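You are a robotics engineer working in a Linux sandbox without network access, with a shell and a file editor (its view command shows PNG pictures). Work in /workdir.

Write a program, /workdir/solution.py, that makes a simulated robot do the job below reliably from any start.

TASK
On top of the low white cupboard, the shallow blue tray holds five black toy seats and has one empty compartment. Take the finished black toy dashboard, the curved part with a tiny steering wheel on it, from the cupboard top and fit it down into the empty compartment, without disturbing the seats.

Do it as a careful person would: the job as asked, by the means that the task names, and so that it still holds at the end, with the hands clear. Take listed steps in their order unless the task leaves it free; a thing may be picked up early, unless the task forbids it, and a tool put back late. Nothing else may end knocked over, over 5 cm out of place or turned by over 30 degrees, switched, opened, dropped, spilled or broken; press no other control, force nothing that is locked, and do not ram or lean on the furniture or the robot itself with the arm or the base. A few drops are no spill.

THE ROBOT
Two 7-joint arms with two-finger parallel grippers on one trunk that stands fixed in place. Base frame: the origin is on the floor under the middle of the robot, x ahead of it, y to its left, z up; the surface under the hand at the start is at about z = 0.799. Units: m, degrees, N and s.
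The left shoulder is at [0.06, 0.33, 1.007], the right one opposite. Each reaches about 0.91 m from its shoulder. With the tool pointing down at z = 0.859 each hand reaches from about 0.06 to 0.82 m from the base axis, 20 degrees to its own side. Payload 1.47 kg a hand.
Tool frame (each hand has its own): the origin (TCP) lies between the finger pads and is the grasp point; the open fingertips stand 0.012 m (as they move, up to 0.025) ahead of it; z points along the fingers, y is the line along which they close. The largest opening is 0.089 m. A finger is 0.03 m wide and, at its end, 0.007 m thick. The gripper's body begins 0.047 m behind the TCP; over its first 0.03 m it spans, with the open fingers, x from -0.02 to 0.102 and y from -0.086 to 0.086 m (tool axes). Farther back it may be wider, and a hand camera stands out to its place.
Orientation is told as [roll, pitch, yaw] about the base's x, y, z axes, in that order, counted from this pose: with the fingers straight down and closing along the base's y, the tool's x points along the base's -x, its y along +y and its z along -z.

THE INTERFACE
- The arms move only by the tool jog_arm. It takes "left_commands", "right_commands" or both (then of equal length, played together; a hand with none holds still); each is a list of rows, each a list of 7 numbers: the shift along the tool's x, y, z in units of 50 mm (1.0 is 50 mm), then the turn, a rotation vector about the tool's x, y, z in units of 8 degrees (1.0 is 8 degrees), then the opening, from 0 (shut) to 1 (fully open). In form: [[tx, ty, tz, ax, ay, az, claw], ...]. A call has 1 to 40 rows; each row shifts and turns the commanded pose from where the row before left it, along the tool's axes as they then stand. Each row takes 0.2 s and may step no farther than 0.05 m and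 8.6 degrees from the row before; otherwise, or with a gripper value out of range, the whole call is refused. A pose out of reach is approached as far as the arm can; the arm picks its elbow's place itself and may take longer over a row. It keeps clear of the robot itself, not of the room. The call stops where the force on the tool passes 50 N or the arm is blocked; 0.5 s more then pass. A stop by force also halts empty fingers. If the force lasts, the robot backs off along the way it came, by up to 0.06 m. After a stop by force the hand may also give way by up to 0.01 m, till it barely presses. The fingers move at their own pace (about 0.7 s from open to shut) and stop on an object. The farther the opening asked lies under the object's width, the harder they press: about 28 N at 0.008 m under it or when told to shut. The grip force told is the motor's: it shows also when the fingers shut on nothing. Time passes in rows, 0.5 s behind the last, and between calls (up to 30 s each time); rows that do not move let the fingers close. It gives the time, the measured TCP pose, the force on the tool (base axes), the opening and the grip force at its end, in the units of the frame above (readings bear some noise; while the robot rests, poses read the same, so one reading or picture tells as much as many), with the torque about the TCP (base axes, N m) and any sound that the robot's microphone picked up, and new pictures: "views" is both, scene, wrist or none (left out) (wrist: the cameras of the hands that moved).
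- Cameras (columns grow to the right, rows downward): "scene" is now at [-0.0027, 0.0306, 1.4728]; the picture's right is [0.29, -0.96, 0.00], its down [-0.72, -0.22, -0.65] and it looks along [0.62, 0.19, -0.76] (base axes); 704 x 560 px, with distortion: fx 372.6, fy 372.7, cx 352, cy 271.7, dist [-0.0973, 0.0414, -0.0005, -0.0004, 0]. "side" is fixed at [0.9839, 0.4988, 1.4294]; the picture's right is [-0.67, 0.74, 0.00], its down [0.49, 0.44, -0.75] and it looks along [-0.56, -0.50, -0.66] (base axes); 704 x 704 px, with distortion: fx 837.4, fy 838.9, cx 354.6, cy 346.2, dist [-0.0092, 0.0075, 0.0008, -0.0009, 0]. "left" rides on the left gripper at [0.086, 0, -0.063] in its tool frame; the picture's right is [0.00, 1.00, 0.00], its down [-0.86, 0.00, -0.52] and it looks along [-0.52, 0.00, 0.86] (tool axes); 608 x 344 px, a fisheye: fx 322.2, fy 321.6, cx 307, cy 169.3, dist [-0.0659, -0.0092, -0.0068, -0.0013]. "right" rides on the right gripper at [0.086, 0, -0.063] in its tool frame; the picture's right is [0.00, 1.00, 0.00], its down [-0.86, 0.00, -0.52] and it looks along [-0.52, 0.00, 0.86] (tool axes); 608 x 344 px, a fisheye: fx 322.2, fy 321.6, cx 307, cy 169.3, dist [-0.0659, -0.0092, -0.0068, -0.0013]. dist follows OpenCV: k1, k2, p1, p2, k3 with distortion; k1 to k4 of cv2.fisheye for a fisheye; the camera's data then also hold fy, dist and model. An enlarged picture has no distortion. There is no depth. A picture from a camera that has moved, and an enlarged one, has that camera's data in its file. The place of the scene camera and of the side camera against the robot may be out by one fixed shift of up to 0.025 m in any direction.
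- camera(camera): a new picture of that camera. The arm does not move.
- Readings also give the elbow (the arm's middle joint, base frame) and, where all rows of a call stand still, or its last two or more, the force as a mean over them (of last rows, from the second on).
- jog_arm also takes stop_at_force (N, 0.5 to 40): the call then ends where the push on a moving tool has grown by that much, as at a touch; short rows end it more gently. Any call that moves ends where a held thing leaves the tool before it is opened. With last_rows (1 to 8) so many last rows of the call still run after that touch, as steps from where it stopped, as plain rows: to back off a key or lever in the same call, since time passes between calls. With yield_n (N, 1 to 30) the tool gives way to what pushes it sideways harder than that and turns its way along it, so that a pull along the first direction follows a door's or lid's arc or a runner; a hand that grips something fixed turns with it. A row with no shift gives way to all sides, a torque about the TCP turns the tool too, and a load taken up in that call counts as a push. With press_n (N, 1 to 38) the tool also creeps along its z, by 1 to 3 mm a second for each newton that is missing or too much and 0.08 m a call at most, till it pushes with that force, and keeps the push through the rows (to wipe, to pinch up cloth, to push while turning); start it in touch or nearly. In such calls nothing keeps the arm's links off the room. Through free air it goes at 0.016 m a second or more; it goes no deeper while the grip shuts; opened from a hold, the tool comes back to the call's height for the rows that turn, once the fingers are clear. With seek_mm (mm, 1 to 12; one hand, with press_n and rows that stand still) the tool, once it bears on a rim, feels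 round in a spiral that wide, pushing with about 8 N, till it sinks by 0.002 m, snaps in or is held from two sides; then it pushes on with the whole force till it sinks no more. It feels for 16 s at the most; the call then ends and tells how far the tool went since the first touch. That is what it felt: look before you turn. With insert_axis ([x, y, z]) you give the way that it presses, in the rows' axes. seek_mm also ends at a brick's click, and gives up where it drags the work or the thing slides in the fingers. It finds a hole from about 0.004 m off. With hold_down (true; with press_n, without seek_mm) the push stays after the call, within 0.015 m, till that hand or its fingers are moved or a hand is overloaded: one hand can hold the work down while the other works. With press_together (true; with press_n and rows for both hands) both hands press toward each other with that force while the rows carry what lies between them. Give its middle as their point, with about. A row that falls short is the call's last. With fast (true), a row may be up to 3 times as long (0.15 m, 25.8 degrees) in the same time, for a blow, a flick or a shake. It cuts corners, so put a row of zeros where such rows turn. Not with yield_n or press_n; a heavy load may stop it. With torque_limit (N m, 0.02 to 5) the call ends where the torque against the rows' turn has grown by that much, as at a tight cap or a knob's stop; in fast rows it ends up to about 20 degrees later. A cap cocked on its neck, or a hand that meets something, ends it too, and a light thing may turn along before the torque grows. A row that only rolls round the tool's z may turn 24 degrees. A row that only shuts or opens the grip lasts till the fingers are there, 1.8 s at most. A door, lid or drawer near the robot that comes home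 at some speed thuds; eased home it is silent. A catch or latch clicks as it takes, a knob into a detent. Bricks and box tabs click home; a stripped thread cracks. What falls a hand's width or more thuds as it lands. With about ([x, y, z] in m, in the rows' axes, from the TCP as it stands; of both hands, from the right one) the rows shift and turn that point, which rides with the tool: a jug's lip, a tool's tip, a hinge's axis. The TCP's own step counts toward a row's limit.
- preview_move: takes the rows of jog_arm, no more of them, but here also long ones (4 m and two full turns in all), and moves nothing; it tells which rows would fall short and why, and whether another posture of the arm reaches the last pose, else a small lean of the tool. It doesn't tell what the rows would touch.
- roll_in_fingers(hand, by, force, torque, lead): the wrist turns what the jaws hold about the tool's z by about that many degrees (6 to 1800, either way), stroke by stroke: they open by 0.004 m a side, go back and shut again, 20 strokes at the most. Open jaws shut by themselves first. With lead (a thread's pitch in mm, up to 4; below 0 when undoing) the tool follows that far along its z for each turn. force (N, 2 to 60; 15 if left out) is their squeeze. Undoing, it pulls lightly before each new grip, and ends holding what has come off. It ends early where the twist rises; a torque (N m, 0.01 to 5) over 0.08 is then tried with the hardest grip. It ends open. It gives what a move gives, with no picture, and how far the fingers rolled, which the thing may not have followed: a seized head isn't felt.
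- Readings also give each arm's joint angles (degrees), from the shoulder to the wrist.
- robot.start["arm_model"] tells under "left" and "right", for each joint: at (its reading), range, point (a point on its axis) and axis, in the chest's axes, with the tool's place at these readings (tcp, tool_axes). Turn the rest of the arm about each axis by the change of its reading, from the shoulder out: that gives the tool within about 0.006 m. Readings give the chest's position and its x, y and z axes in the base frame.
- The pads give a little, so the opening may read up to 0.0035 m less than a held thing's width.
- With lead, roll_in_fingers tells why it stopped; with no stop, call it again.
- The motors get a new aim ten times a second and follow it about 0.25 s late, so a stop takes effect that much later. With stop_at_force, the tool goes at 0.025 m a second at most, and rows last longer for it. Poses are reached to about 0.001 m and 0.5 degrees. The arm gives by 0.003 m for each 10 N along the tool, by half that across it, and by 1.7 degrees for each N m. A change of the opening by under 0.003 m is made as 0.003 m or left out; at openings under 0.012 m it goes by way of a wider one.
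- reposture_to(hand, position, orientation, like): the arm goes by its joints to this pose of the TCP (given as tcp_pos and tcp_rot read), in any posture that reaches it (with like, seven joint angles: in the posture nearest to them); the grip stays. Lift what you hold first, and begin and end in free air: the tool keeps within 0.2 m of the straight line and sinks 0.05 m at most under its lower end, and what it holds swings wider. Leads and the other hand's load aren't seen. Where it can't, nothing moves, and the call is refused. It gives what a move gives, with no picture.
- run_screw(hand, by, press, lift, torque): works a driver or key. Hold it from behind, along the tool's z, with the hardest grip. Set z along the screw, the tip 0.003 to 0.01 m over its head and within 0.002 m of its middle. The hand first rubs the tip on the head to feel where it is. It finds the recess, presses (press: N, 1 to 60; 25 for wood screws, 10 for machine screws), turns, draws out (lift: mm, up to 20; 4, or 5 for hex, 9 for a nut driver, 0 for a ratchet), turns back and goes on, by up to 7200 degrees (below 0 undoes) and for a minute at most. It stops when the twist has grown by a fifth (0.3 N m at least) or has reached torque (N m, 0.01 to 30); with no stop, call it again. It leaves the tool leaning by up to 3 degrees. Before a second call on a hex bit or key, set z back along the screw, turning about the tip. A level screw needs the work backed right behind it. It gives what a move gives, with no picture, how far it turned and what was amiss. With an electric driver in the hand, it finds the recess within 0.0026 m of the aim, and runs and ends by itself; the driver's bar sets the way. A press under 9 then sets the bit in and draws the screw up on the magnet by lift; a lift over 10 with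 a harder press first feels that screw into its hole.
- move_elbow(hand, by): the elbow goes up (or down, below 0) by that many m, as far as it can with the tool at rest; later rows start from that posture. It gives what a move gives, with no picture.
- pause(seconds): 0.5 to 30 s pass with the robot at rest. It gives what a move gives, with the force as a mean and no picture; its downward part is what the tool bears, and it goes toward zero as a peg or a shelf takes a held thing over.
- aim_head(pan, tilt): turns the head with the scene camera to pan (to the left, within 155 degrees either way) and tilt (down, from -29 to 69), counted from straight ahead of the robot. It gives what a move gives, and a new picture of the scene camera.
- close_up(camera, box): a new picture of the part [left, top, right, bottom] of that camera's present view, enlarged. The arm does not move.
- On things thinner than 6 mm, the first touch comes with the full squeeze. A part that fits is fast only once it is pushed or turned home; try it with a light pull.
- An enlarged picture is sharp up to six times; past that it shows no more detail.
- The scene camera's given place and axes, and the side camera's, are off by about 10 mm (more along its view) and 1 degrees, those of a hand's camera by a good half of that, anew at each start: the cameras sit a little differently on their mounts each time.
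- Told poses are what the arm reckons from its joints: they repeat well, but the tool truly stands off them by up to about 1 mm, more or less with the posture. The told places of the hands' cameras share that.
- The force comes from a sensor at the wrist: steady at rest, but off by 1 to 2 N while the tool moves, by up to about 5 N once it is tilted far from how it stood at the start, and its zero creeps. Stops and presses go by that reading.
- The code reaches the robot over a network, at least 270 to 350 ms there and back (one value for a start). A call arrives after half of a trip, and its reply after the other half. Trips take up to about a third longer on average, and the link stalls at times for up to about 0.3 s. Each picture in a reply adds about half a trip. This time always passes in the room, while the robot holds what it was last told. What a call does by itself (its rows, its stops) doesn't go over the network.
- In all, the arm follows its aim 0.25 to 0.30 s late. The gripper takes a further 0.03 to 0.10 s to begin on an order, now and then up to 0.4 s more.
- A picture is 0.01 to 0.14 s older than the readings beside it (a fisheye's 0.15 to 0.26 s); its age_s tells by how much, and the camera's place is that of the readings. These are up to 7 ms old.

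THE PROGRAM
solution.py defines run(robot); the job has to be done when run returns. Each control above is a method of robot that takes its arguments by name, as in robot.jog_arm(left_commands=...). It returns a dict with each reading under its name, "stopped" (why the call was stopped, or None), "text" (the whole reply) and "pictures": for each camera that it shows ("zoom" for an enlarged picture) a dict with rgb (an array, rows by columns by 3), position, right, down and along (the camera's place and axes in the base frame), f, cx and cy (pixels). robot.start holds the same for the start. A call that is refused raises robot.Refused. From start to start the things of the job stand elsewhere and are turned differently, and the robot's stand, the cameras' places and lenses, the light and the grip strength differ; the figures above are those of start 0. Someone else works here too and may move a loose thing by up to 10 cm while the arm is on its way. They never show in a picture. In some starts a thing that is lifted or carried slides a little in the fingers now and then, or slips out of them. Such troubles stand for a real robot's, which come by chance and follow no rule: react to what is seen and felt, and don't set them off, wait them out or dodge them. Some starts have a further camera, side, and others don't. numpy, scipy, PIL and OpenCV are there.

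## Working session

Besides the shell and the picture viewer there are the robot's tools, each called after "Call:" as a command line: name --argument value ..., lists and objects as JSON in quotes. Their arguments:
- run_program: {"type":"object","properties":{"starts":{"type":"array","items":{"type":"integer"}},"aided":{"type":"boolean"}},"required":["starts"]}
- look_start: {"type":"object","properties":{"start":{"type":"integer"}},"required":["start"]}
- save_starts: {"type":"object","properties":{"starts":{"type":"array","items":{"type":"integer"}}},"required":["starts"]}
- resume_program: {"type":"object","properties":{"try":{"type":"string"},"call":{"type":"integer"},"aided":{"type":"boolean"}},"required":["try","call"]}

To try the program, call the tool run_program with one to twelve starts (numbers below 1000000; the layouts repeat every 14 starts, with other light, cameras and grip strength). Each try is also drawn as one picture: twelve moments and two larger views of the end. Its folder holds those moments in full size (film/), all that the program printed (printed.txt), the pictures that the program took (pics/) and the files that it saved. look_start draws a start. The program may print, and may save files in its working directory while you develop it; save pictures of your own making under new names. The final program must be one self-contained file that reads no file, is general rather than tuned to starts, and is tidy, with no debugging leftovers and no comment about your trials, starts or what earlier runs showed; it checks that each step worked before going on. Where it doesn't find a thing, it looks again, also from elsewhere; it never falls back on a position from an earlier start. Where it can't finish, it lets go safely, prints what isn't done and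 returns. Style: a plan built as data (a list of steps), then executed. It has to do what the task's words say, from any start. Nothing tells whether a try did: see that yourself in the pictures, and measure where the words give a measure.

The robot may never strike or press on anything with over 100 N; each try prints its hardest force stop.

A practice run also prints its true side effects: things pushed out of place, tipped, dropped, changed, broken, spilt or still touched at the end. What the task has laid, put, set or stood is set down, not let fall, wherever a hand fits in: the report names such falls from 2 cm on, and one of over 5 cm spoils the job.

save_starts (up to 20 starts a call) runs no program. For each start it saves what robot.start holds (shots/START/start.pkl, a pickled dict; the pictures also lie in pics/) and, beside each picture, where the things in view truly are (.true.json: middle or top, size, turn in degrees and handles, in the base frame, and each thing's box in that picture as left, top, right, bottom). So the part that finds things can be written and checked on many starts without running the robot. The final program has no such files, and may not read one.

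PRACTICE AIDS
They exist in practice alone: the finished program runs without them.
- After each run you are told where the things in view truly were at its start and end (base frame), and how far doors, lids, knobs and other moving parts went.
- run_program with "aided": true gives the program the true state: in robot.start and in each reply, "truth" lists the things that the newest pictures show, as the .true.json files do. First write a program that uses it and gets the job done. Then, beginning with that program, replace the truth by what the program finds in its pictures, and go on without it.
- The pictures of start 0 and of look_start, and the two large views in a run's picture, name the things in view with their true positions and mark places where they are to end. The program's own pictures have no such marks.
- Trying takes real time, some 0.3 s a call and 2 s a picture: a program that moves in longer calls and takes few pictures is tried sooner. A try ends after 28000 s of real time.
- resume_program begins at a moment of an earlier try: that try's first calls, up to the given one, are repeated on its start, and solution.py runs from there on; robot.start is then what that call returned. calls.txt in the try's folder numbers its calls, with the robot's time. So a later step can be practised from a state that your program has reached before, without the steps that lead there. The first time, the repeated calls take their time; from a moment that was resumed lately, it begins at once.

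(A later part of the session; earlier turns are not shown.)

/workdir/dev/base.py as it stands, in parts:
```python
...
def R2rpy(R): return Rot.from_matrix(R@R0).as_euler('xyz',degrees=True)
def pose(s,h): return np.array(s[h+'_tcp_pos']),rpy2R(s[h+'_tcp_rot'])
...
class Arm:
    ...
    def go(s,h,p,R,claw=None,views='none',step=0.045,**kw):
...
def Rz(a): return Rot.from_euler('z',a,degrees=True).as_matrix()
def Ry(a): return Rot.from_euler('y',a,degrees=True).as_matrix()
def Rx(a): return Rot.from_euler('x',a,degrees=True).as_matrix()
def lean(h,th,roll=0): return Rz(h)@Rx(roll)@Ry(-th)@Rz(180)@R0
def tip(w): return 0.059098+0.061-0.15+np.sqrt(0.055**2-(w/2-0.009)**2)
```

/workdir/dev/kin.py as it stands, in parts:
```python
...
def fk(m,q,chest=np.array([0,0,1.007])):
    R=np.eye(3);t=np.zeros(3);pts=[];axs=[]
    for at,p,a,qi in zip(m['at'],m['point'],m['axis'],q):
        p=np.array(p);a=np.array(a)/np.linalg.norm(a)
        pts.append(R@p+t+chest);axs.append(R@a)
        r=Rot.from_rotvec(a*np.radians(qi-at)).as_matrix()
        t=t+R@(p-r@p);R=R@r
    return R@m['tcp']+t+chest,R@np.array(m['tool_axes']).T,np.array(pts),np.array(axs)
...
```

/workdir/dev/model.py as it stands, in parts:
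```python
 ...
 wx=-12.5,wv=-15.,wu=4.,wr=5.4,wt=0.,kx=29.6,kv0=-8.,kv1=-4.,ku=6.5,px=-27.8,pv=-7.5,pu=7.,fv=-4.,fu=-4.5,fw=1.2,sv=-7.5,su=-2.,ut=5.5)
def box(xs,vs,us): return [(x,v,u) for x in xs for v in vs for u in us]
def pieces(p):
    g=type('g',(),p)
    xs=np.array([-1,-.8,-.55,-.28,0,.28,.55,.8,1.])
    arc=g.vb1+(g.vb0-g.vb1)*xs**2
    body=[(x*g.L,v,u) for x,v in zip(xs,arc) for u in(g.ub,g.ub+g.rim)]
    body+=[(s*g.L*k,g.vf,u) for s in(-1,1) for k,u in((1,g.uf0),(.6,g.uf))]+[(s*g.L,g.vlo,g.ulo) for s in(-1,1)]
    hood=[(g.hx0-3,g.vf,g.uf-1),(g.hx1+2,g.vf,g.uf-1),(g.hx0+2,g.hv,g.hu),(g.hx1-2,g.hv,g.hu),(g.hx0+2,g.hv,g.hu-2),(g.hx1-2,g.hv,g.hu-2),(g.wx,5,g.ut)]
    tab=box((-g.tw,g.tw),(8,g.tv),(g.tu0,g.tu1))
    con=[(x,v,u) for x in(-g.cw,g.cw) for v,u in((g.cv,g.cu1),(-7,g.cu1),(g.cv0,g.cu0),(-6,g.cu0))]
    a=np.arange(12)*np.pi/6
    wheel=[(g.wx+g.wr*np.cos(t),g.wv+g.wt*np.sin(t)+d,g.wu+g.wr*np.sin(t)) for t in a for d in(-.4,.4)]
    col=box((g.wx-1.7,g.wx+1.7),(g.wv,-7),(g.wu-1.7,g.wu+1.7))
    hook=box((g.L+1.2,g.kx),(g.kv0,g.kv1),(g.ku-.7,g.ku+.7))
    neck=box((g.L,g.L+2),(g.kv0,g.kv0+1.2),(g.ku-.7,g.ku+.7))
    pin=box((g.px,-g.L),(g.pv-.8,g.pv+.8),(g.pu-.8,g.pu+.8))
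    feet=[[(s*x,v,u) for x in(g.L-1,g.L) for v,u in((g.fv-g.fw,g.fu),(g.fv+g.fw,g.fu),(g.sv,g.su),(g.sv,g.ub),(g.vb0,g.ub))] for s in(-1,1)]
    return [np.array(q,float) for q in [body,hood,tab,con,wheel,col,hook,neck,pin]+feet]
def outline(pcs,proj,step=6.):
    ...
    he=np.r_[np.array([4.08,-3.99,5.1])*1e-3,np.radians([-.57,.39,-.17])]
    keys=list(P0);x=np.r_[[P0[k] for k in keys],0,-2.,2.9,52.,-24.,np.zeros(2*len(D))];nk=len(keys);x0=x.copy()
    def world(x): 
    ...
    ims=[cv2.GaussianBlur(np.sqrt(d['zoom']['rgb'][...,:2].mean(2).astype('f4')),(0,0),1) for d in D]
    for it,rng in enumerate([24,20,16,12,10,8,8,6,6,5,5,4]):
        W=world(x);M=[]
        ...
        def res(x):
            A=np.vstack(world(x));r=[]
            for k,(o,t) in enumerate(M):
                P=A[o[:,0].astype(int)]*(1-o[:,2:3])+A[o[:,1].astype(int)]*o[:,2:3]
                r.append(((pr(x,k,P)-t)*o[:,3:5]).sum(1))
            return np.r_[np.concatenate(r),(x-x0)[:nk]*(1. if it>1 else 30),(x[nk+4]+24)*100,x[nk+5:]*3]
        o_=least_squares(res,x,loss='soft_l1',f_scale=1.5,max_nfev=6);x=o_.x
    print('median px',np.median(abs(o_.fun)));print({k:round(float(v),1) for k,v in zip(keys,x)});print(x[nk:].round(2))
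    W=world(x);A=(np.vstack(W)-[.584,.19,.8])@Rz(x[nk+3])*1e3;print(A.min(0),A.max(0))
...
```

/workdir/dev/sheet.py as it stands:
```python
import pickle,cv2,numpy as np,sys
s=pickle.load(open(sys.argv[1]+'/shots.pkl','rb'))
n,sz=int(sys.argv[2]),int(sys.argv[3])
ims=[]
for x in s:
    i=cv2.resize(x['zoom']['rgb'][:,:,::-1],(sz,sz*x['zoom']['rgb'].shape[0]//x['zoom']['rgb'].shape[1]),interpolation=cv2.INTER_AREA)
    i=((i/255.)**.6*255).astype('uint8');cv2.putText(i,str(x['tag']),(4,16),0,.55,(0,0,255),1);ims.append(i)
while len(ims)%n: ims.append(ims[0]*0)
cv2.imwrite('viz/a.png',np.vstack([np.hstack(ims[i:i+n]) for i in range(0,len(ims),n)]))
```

View /workdir/viz/a.png

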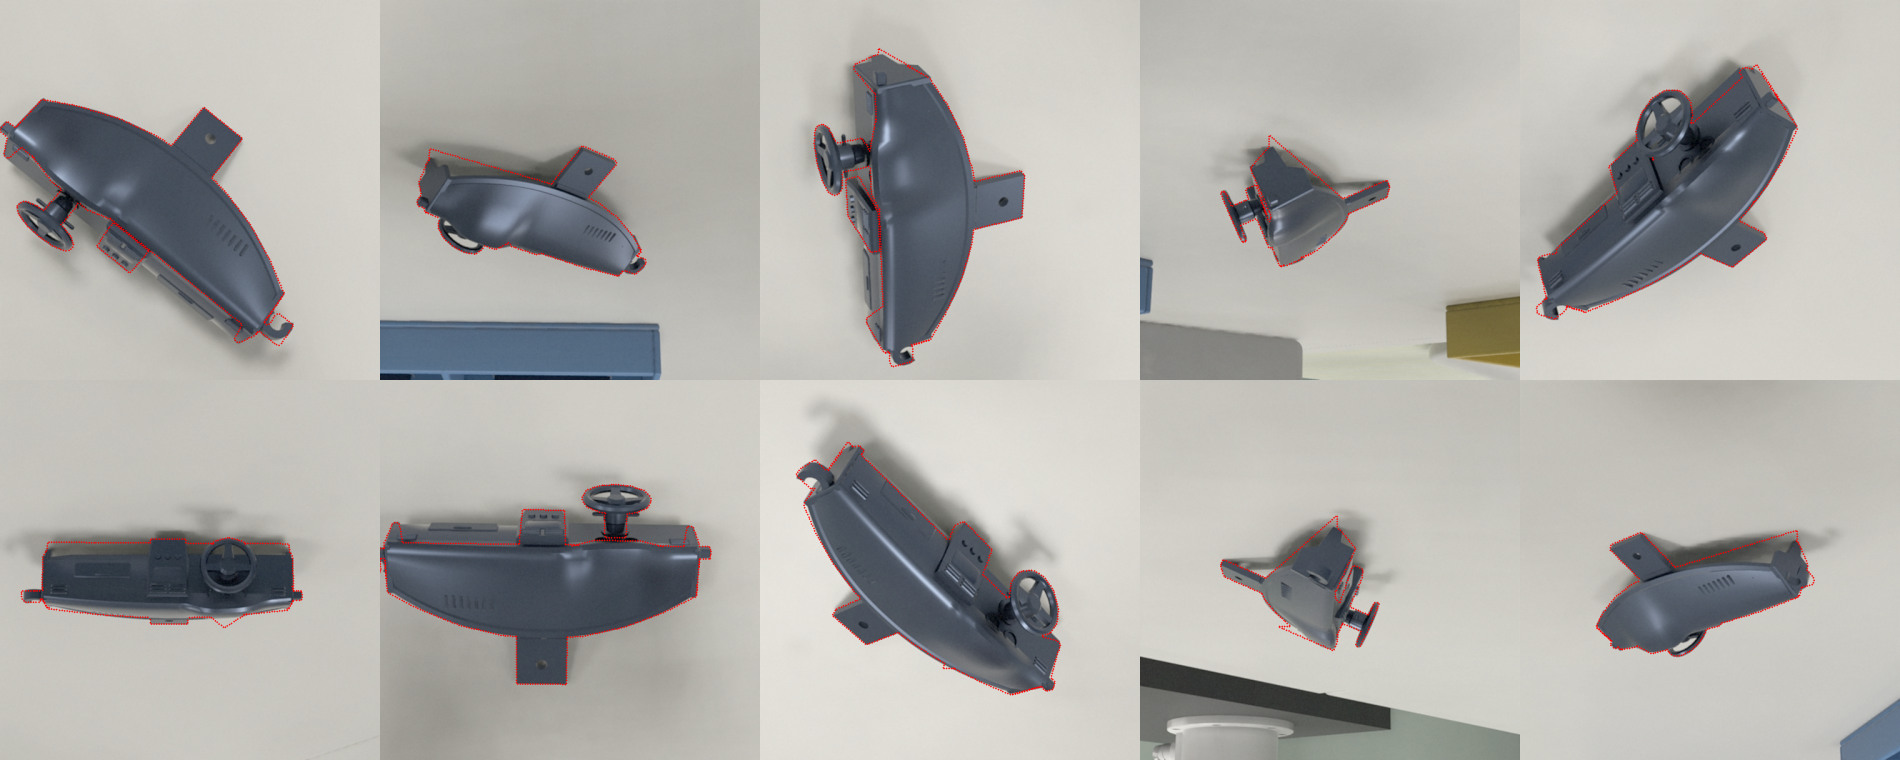

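```bash
cd /workdir; python3 - <<'EOF'
s=open('dev/model.py').read()
s=s.replace("def box(xs","P0.update({'L': 25.6, 'vb0': 1.8, 'vb1': 10.3, 'ub': 6.5, 'rim': 1.1, 'vf': -6.9, 'uf': 8.6, 'uf0': 7.6, 'vlo': -6.9, 'ulo': -1.6, 'hx0': -17.5, 'hx1': -6.2, 'hv': -8.4, 'hu': 10.3, 'tw': 4.3, 'tv': 19.6, 'tu0': 5.6, 'tu1': 7.1, 'cw': 3.7, 'cv': -8.5, 'cu1': 7.4, 'cu0': -4.2, 'cv0': -8.4, 'wx': -12.1, 'wv': -13.2, 'wu': 2.2, 'wr': 5.6, 'wt': 0.1, 'kx': 30.0, 'kv0': -5.3, 'kv1': -1.3, 'ku': 6.3, 'px': -27.4, 'pv': -5.6, 'pu': 6.4, 'fv': -3.0, 'fu': -4.2, 'fw': 1.2, 'sv': -6.9, 'su': -1.4, 'ut': 8.})\ndef box(xs",1)
s=s.replace("hook=box((g.L+1.2,g.kx),(g.kv0,g.kv1),(g.ku-.7,g.ku+.7))","hook=[(x,v,g.ku+d) for x,v in((g.L,g.kv0+.3),(g.kx-2,g.kv0),(g.kx-.6,g.kv0+.8),(g.kx,g.kv1-1.6),(g.kx-.5,g.kv1),(g.L,g.kv0+1.5)) for d in(-.7,.7)]")
s=s.replace("hook,neck,pin","hook,pin").replace("(g.wx,5,g.ut)","(g.wx,5,8)").replace("0,-2.,2.9,52.,-24.","-.47,-2.88,2.58,51.5,-24.").replace("[24,20,16,12,10,8,8,6,6,5,5,4]","[8,8,6,6,5,5,4,4]").replace("(1. if it>1 else 30)","(4. if it>0 else 30)").replace("print(x[nk:].round(2))","print(x[nk:nk+5].round(2))")
open('dev/model.py','w').write(s)
EOF
python3 dev/model.py; cat > dev/clr.py <<'EOF'
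import sys; sys.path.insert(0,'dev')
from model import *
p,x=pickle.load(open('dev/model.pkl','rb'))
A=np.vstack(pieces(p))@Rx(-24).T
print('low',A[np.argsort(A[:,2])[:14]].round(1).tolist())
for a in range(-35,25,5):
    B=A@Rz(a).T;print(a,(np.array([60,39])-np.ptp(B,axis=0)[:2]).round(1),end=' | ')
print()
out=[(0,0,16),(7,0,16),(7,-8,16),(13,-8,9),(13,-36,9),(18,-41,9),(28,-48,8),(39,-58,7),(47,-73,7),(45,-80,7),(24,-104,7)]
w=.063
pts=np.array([(sx*h,sy*(w*500+dy),dz) for dy,dz,h in out for sx in(-1,1) for sy in(-1,1)]+[(sx*h,sy*51,z) for sx in(-1,1) for sy in(-1,1) for h,z in((22,-68),(37,-170))])+[10.5,0,4.5]
for th in(45,55,60):
  for roll in (0,-6):
    r=[]
    for psi in (-10,-15,-20,-25,-30):
        W=pts@lean(psi,th,roll).T+[739,-67,823];W=W[W[:,2]<930]
        r.append(((W-[740,-200,0])@Rz(-3)[:,1]-75).min().round(1))
    print(th,roll,r)
EOF
python3 dev/clr.py
```

```text
median px 0.9549852933958891
{'L': 25.6, 'vb0': 1.6, 'vb1': 10.1, 'ub': 6.6, 'rim': 1.1, 'vf': -7.0, 'uf': 8.5, 'uf0': 7.6, 'vlo': -6.8, 'ulo': -1.5, 'hx0': -17.5, 'hx1': -5.9, 'hv': -8.4, 'hu': 10.4, 'tw': 4.3, 'tv': 19.5, 'tu0': 5.6, 'tu1': 7.0, 'cw': 3.6, 'cv': -8.7, 'cu1': 7.1, 'cu0': -4.7, 'cv0': -8.5, 'wx': -12.1, 'wv': -13.3, 'wu': 2.2, 'wr': 5.6, 'wt': 0.1, 'kx': 30.2, 'kv0': -5.6, 'kv1': -1.2, 'ku': 6.2, 'px': -27.4, 'pv': -5.6, 'pu': 6.4, 'fv': -2.3, 'fu': -3.8, 'fw': 0.5, 'sv': -7.1, 'su': -1.5, 'ut': 8.0}
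[ -0.53  -2.79   2.33  51.64 -23.99]
[-27.9500724  -16.768456    -0.51122516] [29.70614202 17.91201444 15.21588592]
low [[4.3, 20.1, -2.8], [-4.3, 20.1, -2.8], [24.6, -3.2, -2.7], [25.6, -3.2, -2.7], [-24.6, -3.2, -2.7], [-25.6, -3.2, -2.7], [25.6, -4.2, -2.3], [-24.6, -4.2, -2.3], [-25.6, -4.2, -2.3], [24.6, -4.2, -2.3], [-3.6, -7.4, -1.9], [3.6, -7.4, -1.9], [-4.3, 20.7, -1.5], [4.3, 20.7, -1.5]]
-35 [ 9.6 -1. ] | -30 [ 7.6 -0.1] | -25 [5.9 1.1] | -20 [4.5 2.6] | -15 [3.3 4.4] | -10 [2.5 6. ] | -5 [2.2 5.1] | 0 [2.3 4.3] | 5 [2.7 3. ] | 10 [3.4 1.8] | 15 [4.6 0.8] | 20 [5.8 0.1] | 
45 0 [np.float64(-15.8), np.float64(-11.5), np.float64(-6.8), np.float64(-1.5), np.float64(4.2)]
45 -6 [np.float64(-9.0), np.float64(-4.9), np.float64(-0.3), np.float64(4.8), np.float64(10.2)]
55 0 [np.float64(-14.5), np.float64(-9.4), np.float64(-3.8), np.float64(2.2), np.float64(8.7)]
55 -6 [np.float64(-8.8), np.float64(-3.5), np.float64(1.9), np.float64(7.8), np.float64(14.1)]
60 0 [np.float64(-14.0), np.float64(-8.5), np.float64(-2.5), np.float64(3.9), np.float64(10.8)]
60 -6 [np.float64(-8.8), np.float64(-3.0), np.float64(2.8), np.float64(9.1), np.float64(15.8)]
```

View /workdir/viz/a.png

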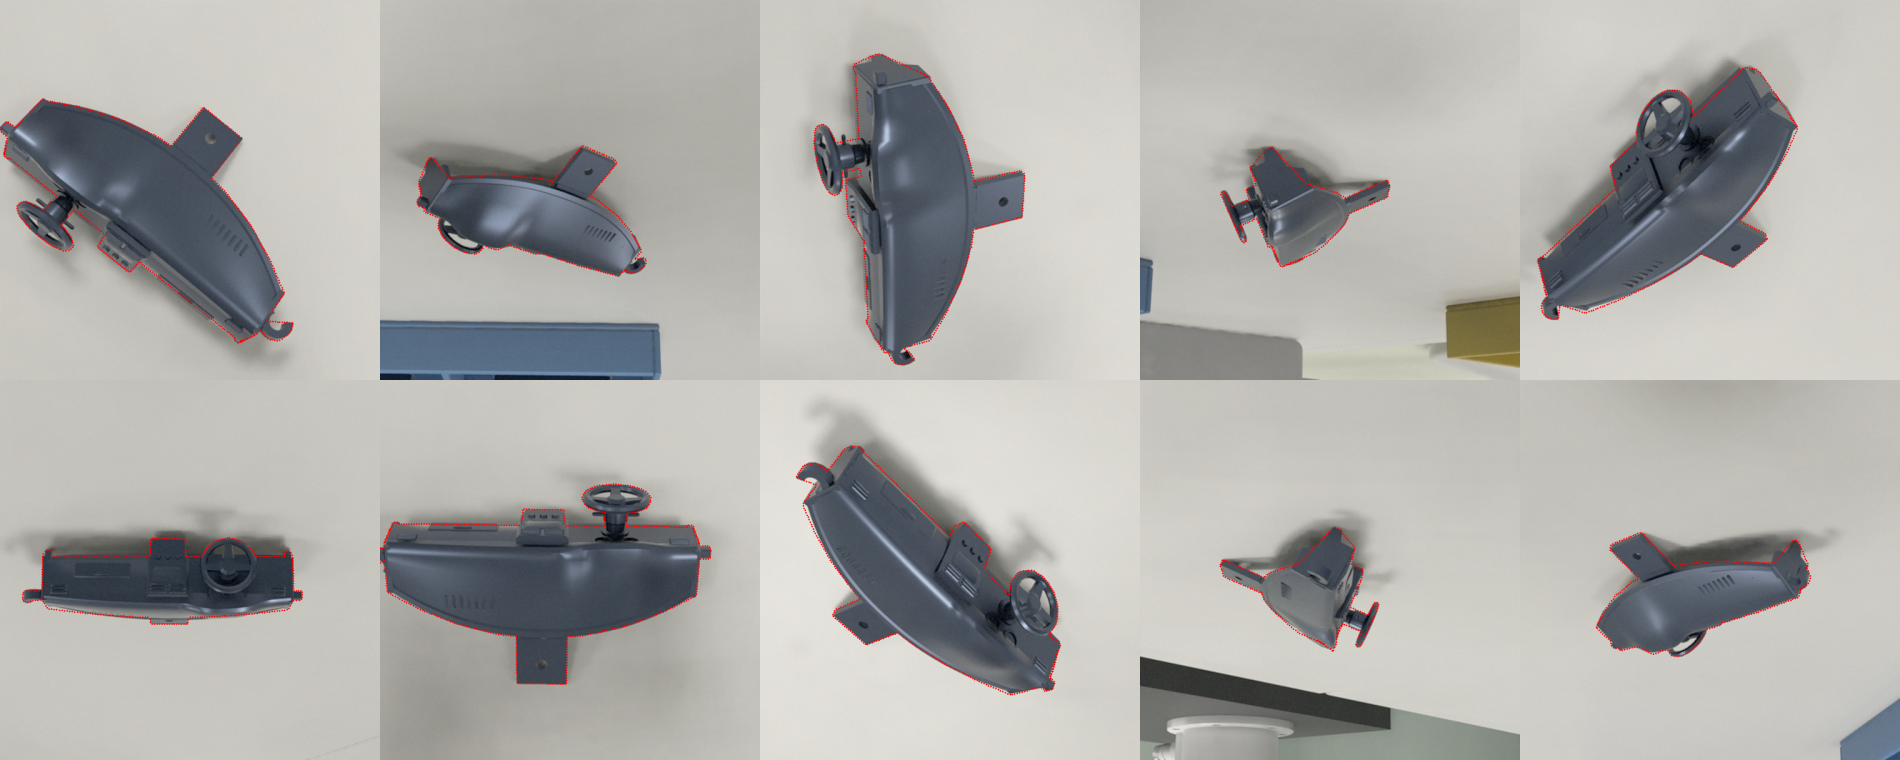

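```bash
cd /workdir; cat dev/base.py > solution.py; sed -n '/^def fk/,/^    return/p' dev/kin.py >> solution.py; cat >> solution.py <<'EOF'
def run(robot):
    a=Arm(robot)
    m=robot.start['arm_model']['right'];q=list(robot.start['right_joint angles']);q[3]+=40
    p,R,_,_=fk(m,q)
    s=robot.reposture_to(hand='right',position=p.tolist(),orientation=R2rpy(R).tolist(),like=q);print(q,s['right_joint angles'],s['right_tcp_pos'],s['stopped'])
    s=robot.reposture_to(hand='left',position=[.55,.17,1.02],orientation=R2rpy(lean(-15,20)).tolist(),like=[18,0,0,110,0,55,0]);print(s['left_joint angles'],s['left_tcp_pos'],s['left_tcp_rot'],s['stopped'],s['clock'])
    a.s=s
    for i in range(3):
        s=robot.pause(seconds=.5);print('p',s['left_tcp_pos'],s['left_tcp_rot'])
    for d in(0.02,0.02,-0.02,-0.02,0,0):
        s=robot.jog_arm(left_commands=[[0,d,0,0,0,0,1]]);print(d,s['left_tcp_pos'],s['left_tcp_rot'],end=' ')
        s=robot.pause(seconds=.5);print('p',s['left_tcp_pos'],s['left_tcp_rot'])
    a.s=s
    shots=[]
    def zoom(tag,box=(207,144,407,344)):
        z=robot.close_up(camera='left',box=list(box))
        shots.append(dict(tag=tag,zoom=z['pictures']['zoom'],pose=pose(a.s,'left'),w=a.s['left_gripper_width']))
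        t=[t for t in z.get('truth',[]) if 'dash' in t['name']][0];print('   ',tag,t['centre'],t['yaw'],t['tilt'],a.s['left_gripper_width'],a.s['left_gripper_force']);return t
    t=[t for t in robot.start['truth'] if 'dash' in t['name']][0]
    for skew,roll,dz in[(-10,0,0),(-16,0,0),(-22,0,0),(-10,-4,0)]:
        G=np.array([-0.0105,0,tip(0.056)-0.005])
        C=np.r_[t['centre'][:2],0.8]+Rz(t['yaw'])@[0,-0.0044,0.010+dz]
        R=lean(t['yaw']-90+skew,55,roll)
        a.go('left',C-R@G+[0,0,0.04],R,claw=0.8)
        a.go('left',C-R@G,R,step=0.01)
        zoom(f'pre{skew}')
        a.s=robot.jog_arm(left_commands=[[0,0,0,0,0,0,0.5]]);a.claw['left']=.5
        zoom('g')
        a.go('left',C-R@G+[0,0,0.02],R)
        robot.pause(seconds=15)
        zoom('held')
        a.go('left',C-R@G+[0,0,0.001],R,step=0.01)
        a.s=robot.jog_arm(left_commands=[[0,0,0,0,0,0,0.8]]);a.claw['left']=.8
        a.go('left',C-R@G+[0,0,0.04],R)
        t=zoom('rel');shots.pop()
    pickle.dump(shots,open('shots.pkl','wb'))
    print('.\n'*900)
EOF
```

```text
(no output)
```

Call:
run_program --starts '[4]' --aided true

```text
start 4: the program ran to its end; ended at 139 s after 65 calls; force stops 0; side effects: none; picture: runs/006_start4/film.png
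truly, at the start (base frame, m): finished toy dashboard middle [0.584, 0.19, 0.804], turned 52.0 degrees; front right cell of the blue packing tray top [0.689, 0.064, 0.802], turned -90.0 degrees; yellow weighing dish middle [0.6, 0.386, 0.81], turned -86.0 degrees; toy rear seat middle [0.69, 0.192, 0.809], turned -90.0 degrees; parts bin middle [0.69, -0.2, 0.862], turned -93.0 degrees; tape dispenser middle [0.79, 0.32, 0.836], turned -80.0 degrees; toy rear seat middle [0.731, 0.192, 0.809], turned -90.0 degrees; toy rear seat middle [0.69, 0.13, 0.809], turned -90.0 degrees; blue packing tray middle [0.71, 0.126, 0.808], turned -90.0 degrees; toy rear seat middle [0.731, 0.13, 0.809], turned -90.0 degrees; lot card middle [0.51, 0.66, 0.761], turned -94.0 degrees; toy rear seat middle [0.731, 0.068, 0.809], turned -90.0 degrees; fume fan cord middle [0.735, 0.649, 0.768]
truly, at the end (base frame, m): finished toy dashboard middle [0.586, 0.182, 0.804], turned 84.0 degrees; front right cell of the blue packing tray top [0.689, 0.064, 0.802], turned -90.0 degrees; toy rear seat middle [0.69, 0.192, 0.809], turned -90.0 degrees; toy rear seat middle [0.69, 0.13, 0.809], turned -90.0 degrees; blue packing tray middle [0.71, 0.126, 0.808], turned -90.0 degrees; toy rear seat middle [0.731, 0.192, 0.809], turned -90.0 degrees; toy rear seat middle [0.731, 0.13, 0.809], turned -90.0 degrees; toy rear seat middle [0.731, 0.068, 0.809], turned -90.0 degrees; yellow weighing dish middle [0.6, 0.386, 0.81], turned -86.0 degrees; tape dispenser middle [0.79, 0.32, 0.836], turned -80.0 degrees; parts bin middle [0.69, -0.2, 0.862], turned -93.0 degrees; left supply cupboard door middle [0.479, 0.239, 0.441], turned to 0.0 degrees (shut 0.0, open 108.0)
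truly, parts that move: left supply cupboard door turns from 0 (shut) to 108 (open) degrees: 0 at the start, 0 to 0 on the way, 0 at the end
 -155.9] [-0.2, -0.2, -1.5] 0.0708
    pre-10 [0.587, 0.182, 0.804] 84.0 66 0.0708 0.1
    g [0.587, 0.182, 0.804] 84.0 66 0.0556 18.6
go left [0.5844 0.1849 0.8481] [  7.   54.8 169.7] err [ 0.  -0.3  0.2] 0.35 None [47.5, 15.4, -31.0, 130.8, 164.4, 20.2, -154.7] [-0.4, -0.4, -1.5] 0.0556
    held [0.587, 0.181, 0.824] 85.0 66 0.0556 18.8
go left [0.5844 0.1849 0.8291] [  7.   54.8 169.7] err [-0.2  0.5 -0. ] 0.19 None [46.9, 18.2, -30.6, 131.4, 164.1, 23.6, -153.8] [0.0, -0.5, -1.3] 0.0556
go left [0.5844 0.1849 0.8681] [  7.   54.8 169.7] err [0.2 0.2 0.1] 0.25 None [47.8, 12.4, -31.4, 130.4, 162.2, 17.2, -153.9] [-0.1, -0.2, -1.3] 0.0712
    rel [0.586, 0.182, 0.804] 84.0 66 0.0712 0.1
.
.
.
.
.
.
.
.
.
.
.
.
.
.
.
.
.
.
.
.
.
.
.
.
.
.
.
.
.
.
.
.
.
.
.
.
.
.
.
.
.
.
.
.
.
.
.
.
.
.
.
.
.
.
.
.
.
.
.
.
.
.
.
.
.
.
.
.
.
.
.
.
.
.
.
.
.
.
.
.
.
.
.
.
.
.
.
.
.
.
.
.
.
.
.
.
.
.
.
.
.
.
.
.
.
.
.
.
.
.
.
.
.
.
.
.
.
.
.
.
.
.
.
.
.
.
.
.
.
.
.
.
.
.
.
.
.
.
.
.
.
.
.
.
.
.
.
.
.
.
.
.
.
.
.
.
.
.
.
.
.
.
.
.
.
.
.
.
.
.
.
.
.
.
.
.
.
.
.
.
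.
.
.
.
.
.
.
.
.
.
.
.
.
.
.
.
.
.
.
.
.
.
.
.
.
.
.
.
.
.
.
.
.
.
.
.
.
.
.
.
.
.
.
.
.
.
.
.
.
.
.
.
.
.
.
.
.
.
.
.
.
.
.
.
.
.
.
.
.
.
.
.
.
.
.
.
.
.
.
.
.
.
.
.
.
.
.
.
.
.
.
.
.
.
.
.
.
.
.
.
.
.
.
.
.
.
.
.
.
.
.
.
.
.
.
.
.
.
.
.
.
.
.
.
.
.
.
.
.
.
.
.
.
.
.
.
.
.
.
.
.
.
.
.
.
.
.
.
.
.
.
.
.
.
.
.
.
.
.
.
.
.
.
.
.
.
.
.
.
.
.
.
.
.
.
.
.
.
.
.
.
.
.
.
.
.
.
.
.
.
.
.
.
.
.
.
.
.
.
.
.
.
.
.
.
.
.
.
.
.
.
.
.
.
.
.
.
.
.
.
.
.
.
.
.
.
.
.
.
.
.
.
.
.
.
.
.
.
.
.
.
.
.
.
.
.
.
.
.
.
.
.
.
.
.
.
.
.
.
.
.
.
.
.
.
.
.
.
.
.
.
.
.
.
.
.
.
.
.
.
.
.
.
.
.
.
.
.
.
.
.
.
.
.
.
.
.
.
.
.
.
.
.
.
.
.
.
.
.
.
.
.
.
.
.
.
.
.
.
.
.
.
.
.
.
.
.
.
.
.
.
.
.
.
.
.
.
.
.
.
.
.
.
.
.
.
.
.
.
.
.
.
.
.
.
.
.
.
.
.
.
.
.
.
.
.
.
.
.
.
.
.
.
.
.
.
.
.
.
.
.
.
.
.
.
.
.
.
.
.
.
.
.
.
.
.
.
.
.
.
.
.
.
.
.
.
.
.
.
.
.
.
.
.
.
.
.
.
.
.
.
.
.
.
.
.
.
.
.
.
.
.
.
.
.
.
.
.
.
.
.
.
.
.
.
.
.
.
.
.
.
.
.
.
.
.
.
.
.
.
.
.
.
.
.
.
.
.
.
.
.
.
.
.
.
.
.
.
.
.
.
.
.
.
.
.
.
.
.
.
.
.
.
.
.
.
.
.
.
.
.
.
.
.
.
.
.
.
.
.
.
.
.
.
.
.
.
.
.
.
.
.
.
.
.
.
.
.
.
.
.
.
.
.
.
.
.
.
.
.
.
.
.
.
.
.
.
.
.
.
.
.
.
.
.
.
.
.
.
.
.
.
.
.
.
.
.
.
.
.
.
.
.
.
.
.
.
.
.
.
.
.
.
.
.
.
.
.
.
.
.
.
.
.
.
.
.
.
.
.
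.
.
.
.
.
.
.
.
.
.
.
.
.
.
.
.
.
.
.
.
.
.
.
.
.
.
.
.
.
.
.
.
.
.
.
.
.
.
.
.
.
.
.
.
.
.
.
.
.
.
.
.
.
.
.
.
.
.
.
.
.
.
.
.
.
.
.
.
.
.
.
.
.
.
.
.
.
.
.
.
.
.
.
.
.
.
.
.
.
.
.
.
.
.
.
.
.
.
.
.
.
.
.
.
.
.
.
.
.
.
.
.
.
.
.
.
.
.
.
.
```

```bash
cd /workdir; grep -v '^\.$' runs/006_start4/printed.txt | grep -v '^go' | grep . | cut -c1-170; grep '^go' runs/006_start4/printed.txt | head -12 | sed 's/.*None//' ; python3 - <<'EOF'
import pickle
s=pickle.load(open('runs/006_start4/shots.pkl','rb'))
s=[x for x in s if x['tag']!='g']
pickle.dump(s,open('/tmp/shots.pkl','wb'))
EOF
python3 dev/sheet.py /tmp 4 400
```

```text
[45.8, -8.6, -16.6, 154.2, -2.6, 74.0, -149.9] [44.1, -8.7, -14.9, 154.3, -2.4, 73.8, -150.1] [0.2056, -0.2506, 0.8256] None
[21.6, -6.9, -3.0, 122.5, -2.3, 44.2, 5.1] [0.5501, 0.1701, 1.0201] [0.0, 20.1, 165.2] None 6.1
p [0.5502, 0.1698, 1.0203] [0.0, 20.2, 165.1]
p [0.5502, 0.1698, 1.0203] [0.0, 20.2, 165.1]
p [0.5502, 0.1698, 1.0203] [0.0, 20.2, 165.1]
0.02 [0.5494, 0.1685, 1.0201] [0.0, 20.2, 165.0] p [0.5496, 0.1689, 1.0201] [0.0, 20.2, 165.1]
0.02 [0.5499, 0.1683, 1.0201] [0.0, 20.2, 165.1] p [0.5499, 0.168, 1.0201] [0.0, 20.2, 165.1]
-0.02 [0.5496, 0.169, 1.0201] [0.0, 20.2, 165.1] p [0.5496, 0.1689, 1.0201] [0.0, 20.2, 165.1]
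-0.02 [0.5495, 0.1701, 1.02] [0.0, 20.2, 165.1] p [0.5494, 0.17, 1.02] [0.0, 20.2, 165.1]
0 [0.5494, 0.17, 1.02] [0.0, 20.2, 165.1] p [0.5494, 0.17, 1.02] [0.0, 20.2, 165.1]
0 [0.5494, 0.17, 1.02] [0.0, 20.2, 165.1] p [0.5494, 0.17, 1.02] [0.0, 20.2, 165.1]
    pre-10 [0.584, 0.19, 0.804] 52.0 66 0.0708 0.1
    g [0.583, 0.189, 0.805] 52.0 66 0.0556 18.9
    held [0.584, 0.19, 0.826] 52.0 65 0.0556 18.7
    rel [0.582, 0.19, 0.804] 53.0 66 0.0712 0.1
    pre-16 [0.582, 0.19, 0.804] 53.0 66 0.0712 0.0
    g [0.583, 0.189, 0.805] 53.0 66 0.0552 18.5
    held [0.581, 0.19, 0.824] 53.0 65 0.0552 18.2
    rel [0.582, 0.19, 0.804] 54.0 66 0.0708 0.0
    pre-22 [0.582, 0.19, 0.804] 54.0 66 0.0708 0.0
    g [0.587, 0.182, 0.804] 84.0 66 0.0448 0.0
    held [0.587, 0.182, 0.804] 84.0 66 0.0448 0.2
    rel [0.587, 0.182, 0.804] 84.0 66 0.0708 0.1
    pre-10 [0.587, 0.182, 0.804] 84.0 66 0.0708 0.1
    g [0.587, 0.182, 0.804] 84.0 66 0.0556 18.6
    held [0.587, 0.181, 0.824] 85.0 66 0.0556 18.8
    rel [0.586, 0.182, 0.804] 84.0 66 0.0712 0.1
 [25.5, 11.4, -19.3, 133.1, 106.9, 37.3, -134.4] [0.3, -0.6, -1.3] 0.0708
 [24.6, 17.6, -18.9, 132.3, 113.1, 40.6, -141.2] [0.4, -0.2, -1.6] 0.0708
 [24.9, 14.3, -19.0, 132.9, 110.7, 38.8, -138.8] [0.1, -0.1, -1.3] 0.0556
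 [24.6, 17.4, -18.7, 132.3, 113.6, 40.0, -141.1] [0.3, -0.2, -1.3] 0.0556
 [25.0, 11.4, -18.8, 133.2, 107.4, 37.2, -135.4] [0.3, -0.3, -1.3] 0.0712
 [23.4, 12.2, -19.6, 132.4, 101.0, 42.1, -134.1] [-0.1, -0.1, -1.5] 0.0712
 [22.3, 18.7, -18.9, 131.1, 106.4, 44.7, -139.8] [0.3, -0.5, -1.3] 0.0712
 [22.7, 15.3, -19.0, 132.1, 104.2, 43.2, -137.7] [0.3, -0.1, -1.2] 0.0552
 [22.2, 18.4, -18.7, 131.1, 106.7, 44.5, -140.4] [0.2, -0.3, -1.4] 0.0552
 [23.0, 12.0, -18.9, 132.3, 100.6, 41.4, -133.5] [0.2, -0.5, -1.2] 0.0708
 [21.5, 13.8, -19.5, 130.4, 95.2, 46.0, -132.8] [0.2, -0.2, -1.5] 0.0708
 [20.2, 19.9, -18.7, 129.3, 100.2, 48.3, -139.6] [0.3, -0.3, -1.1] 0.0708
```

View /workdir/viz/a.png

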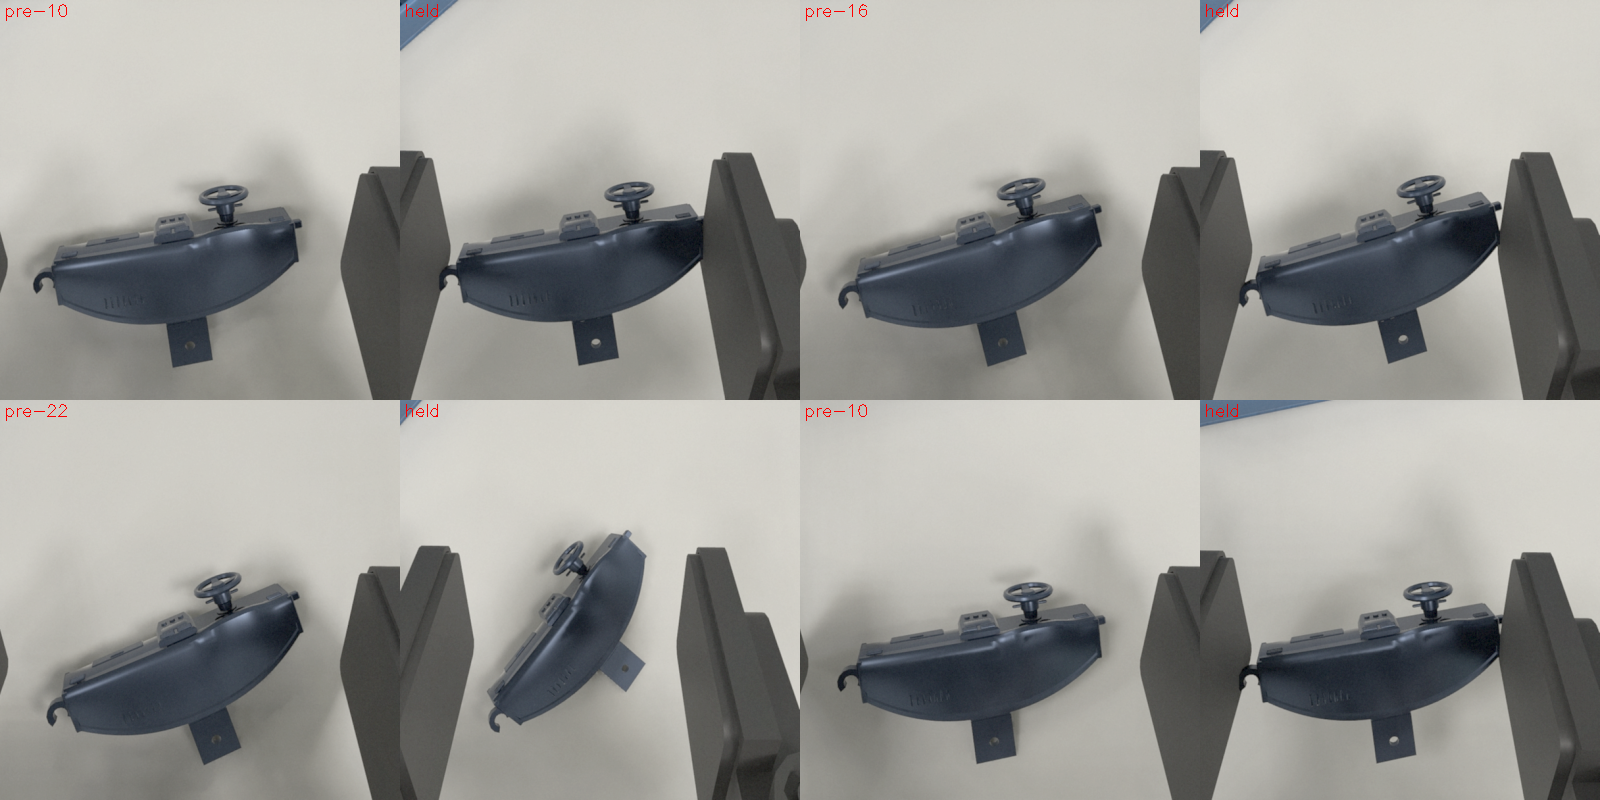

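```bash
cd /workdir; cat dev/base.py > solution.py; sed -n '/^def fk/,/^    return/p' dev/kin.py >> solution.py; cat >> solution.py <<'EOF'
def run(robot):
    log=open('log.txt','w')
    import builtins
    globals()['print']=lambda *a,**k: builtins.print(*a,file=log,flush=True,**k)
    a=Arm(robot)
    T={t['name']:t for t in robot.start['truth']}
    m=robot.start['arm_model']['right'];q=list(robot.start['right_joint angles']);q[3]-=40
    p,R,_,_=fk(m,q)
    s=robot.reposture_to(hand='right',position=p.tolist(),orientation=R2rpy(R).tolist(),like=q);print(q,s['right_joint angles'],s['right_tcp_pos'],s['right_elbow'],s['stopped'])
    s=robot.reposture_to(hand='left',position=[.45,.3,1.1],orientation=R2rpy(lean(0,20)).tolist(),like=[0,0,0,110,0,55,0]);print(s['left_joint angles'],s['left_tcp_pos'],s['left_tcp_rot'],s['stopped'],s['clock'])
    a.s=s
    s=robot.aim_head(pan=0,tilt=43)
    shots=[dict(tag='head',pic=s['pictures']['scene'],truth=s['truth'])]
    T.update({t['name']:t for t in s['truth']})
    pic=robot.start['pictures']['left'];p0,Ra=pose(robot.start,'left')
    MR=Ra.T@np.stack([pic['right'],pic['down'],pic['along']],1);Mp=Ra.T@(pic['position']-p0)
    print(MR.round(4),Mp.round(4))
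    def view(tag,P,h,tilt,roll,dist):
        Rc=Rz(h)@Ry(-tilt)@np.array([[0,-1,0],[-1,0,0],[0,0,-1.]])@Rz(roll)
        R=Rot.from_matrix(Rc@MR.T).as_matrix();p=P-Rc[:,2]*dist-R@Mp
        a.go('left',p,R)
        s=robot.camera(camera='left')
        shots.append(dict(tag=tag,pic=s['pictures']['left'],truth=s['truth'],tcp=pose(a.s,'left'),w=a.s['left_gripper_width']))
        T.update({t['name']:t for t in s['truth']})
    tr=np.array(T['front right cell of the blue packing tray']['top'])+[.021,.062,0]
    az=np.degrees(np.arctan2(tr[1]-.33,tr[0]-.06))
    view('B',tr,az,35,80,.34)
    view('C',tr,az,35,-80,.34)
    view('A',tr,0,8,0,.28)
    view('D',tr*[1,1,1]+[-.15,.05,0],0,0,0,.34)
    d=np.array(T['finished toy dashboard']['centre'])
    view('E',d,np.degrees(np.arctan2(d[1]-.33,d[0]-.06)),0,0,.27)
    s=robot.close_up(camera='left',box=[227,89,387,249])
    shots.append(dict(tag='Ez',pic=s['pictures']['zoom'],truth=s['truth'],tcp=pose(a.s,'left'),w=a.s['left_gripper_width']))
    pickle.dump(shots,open('shots.pkl','wb'))
EOF
```

```text
(no output)
```

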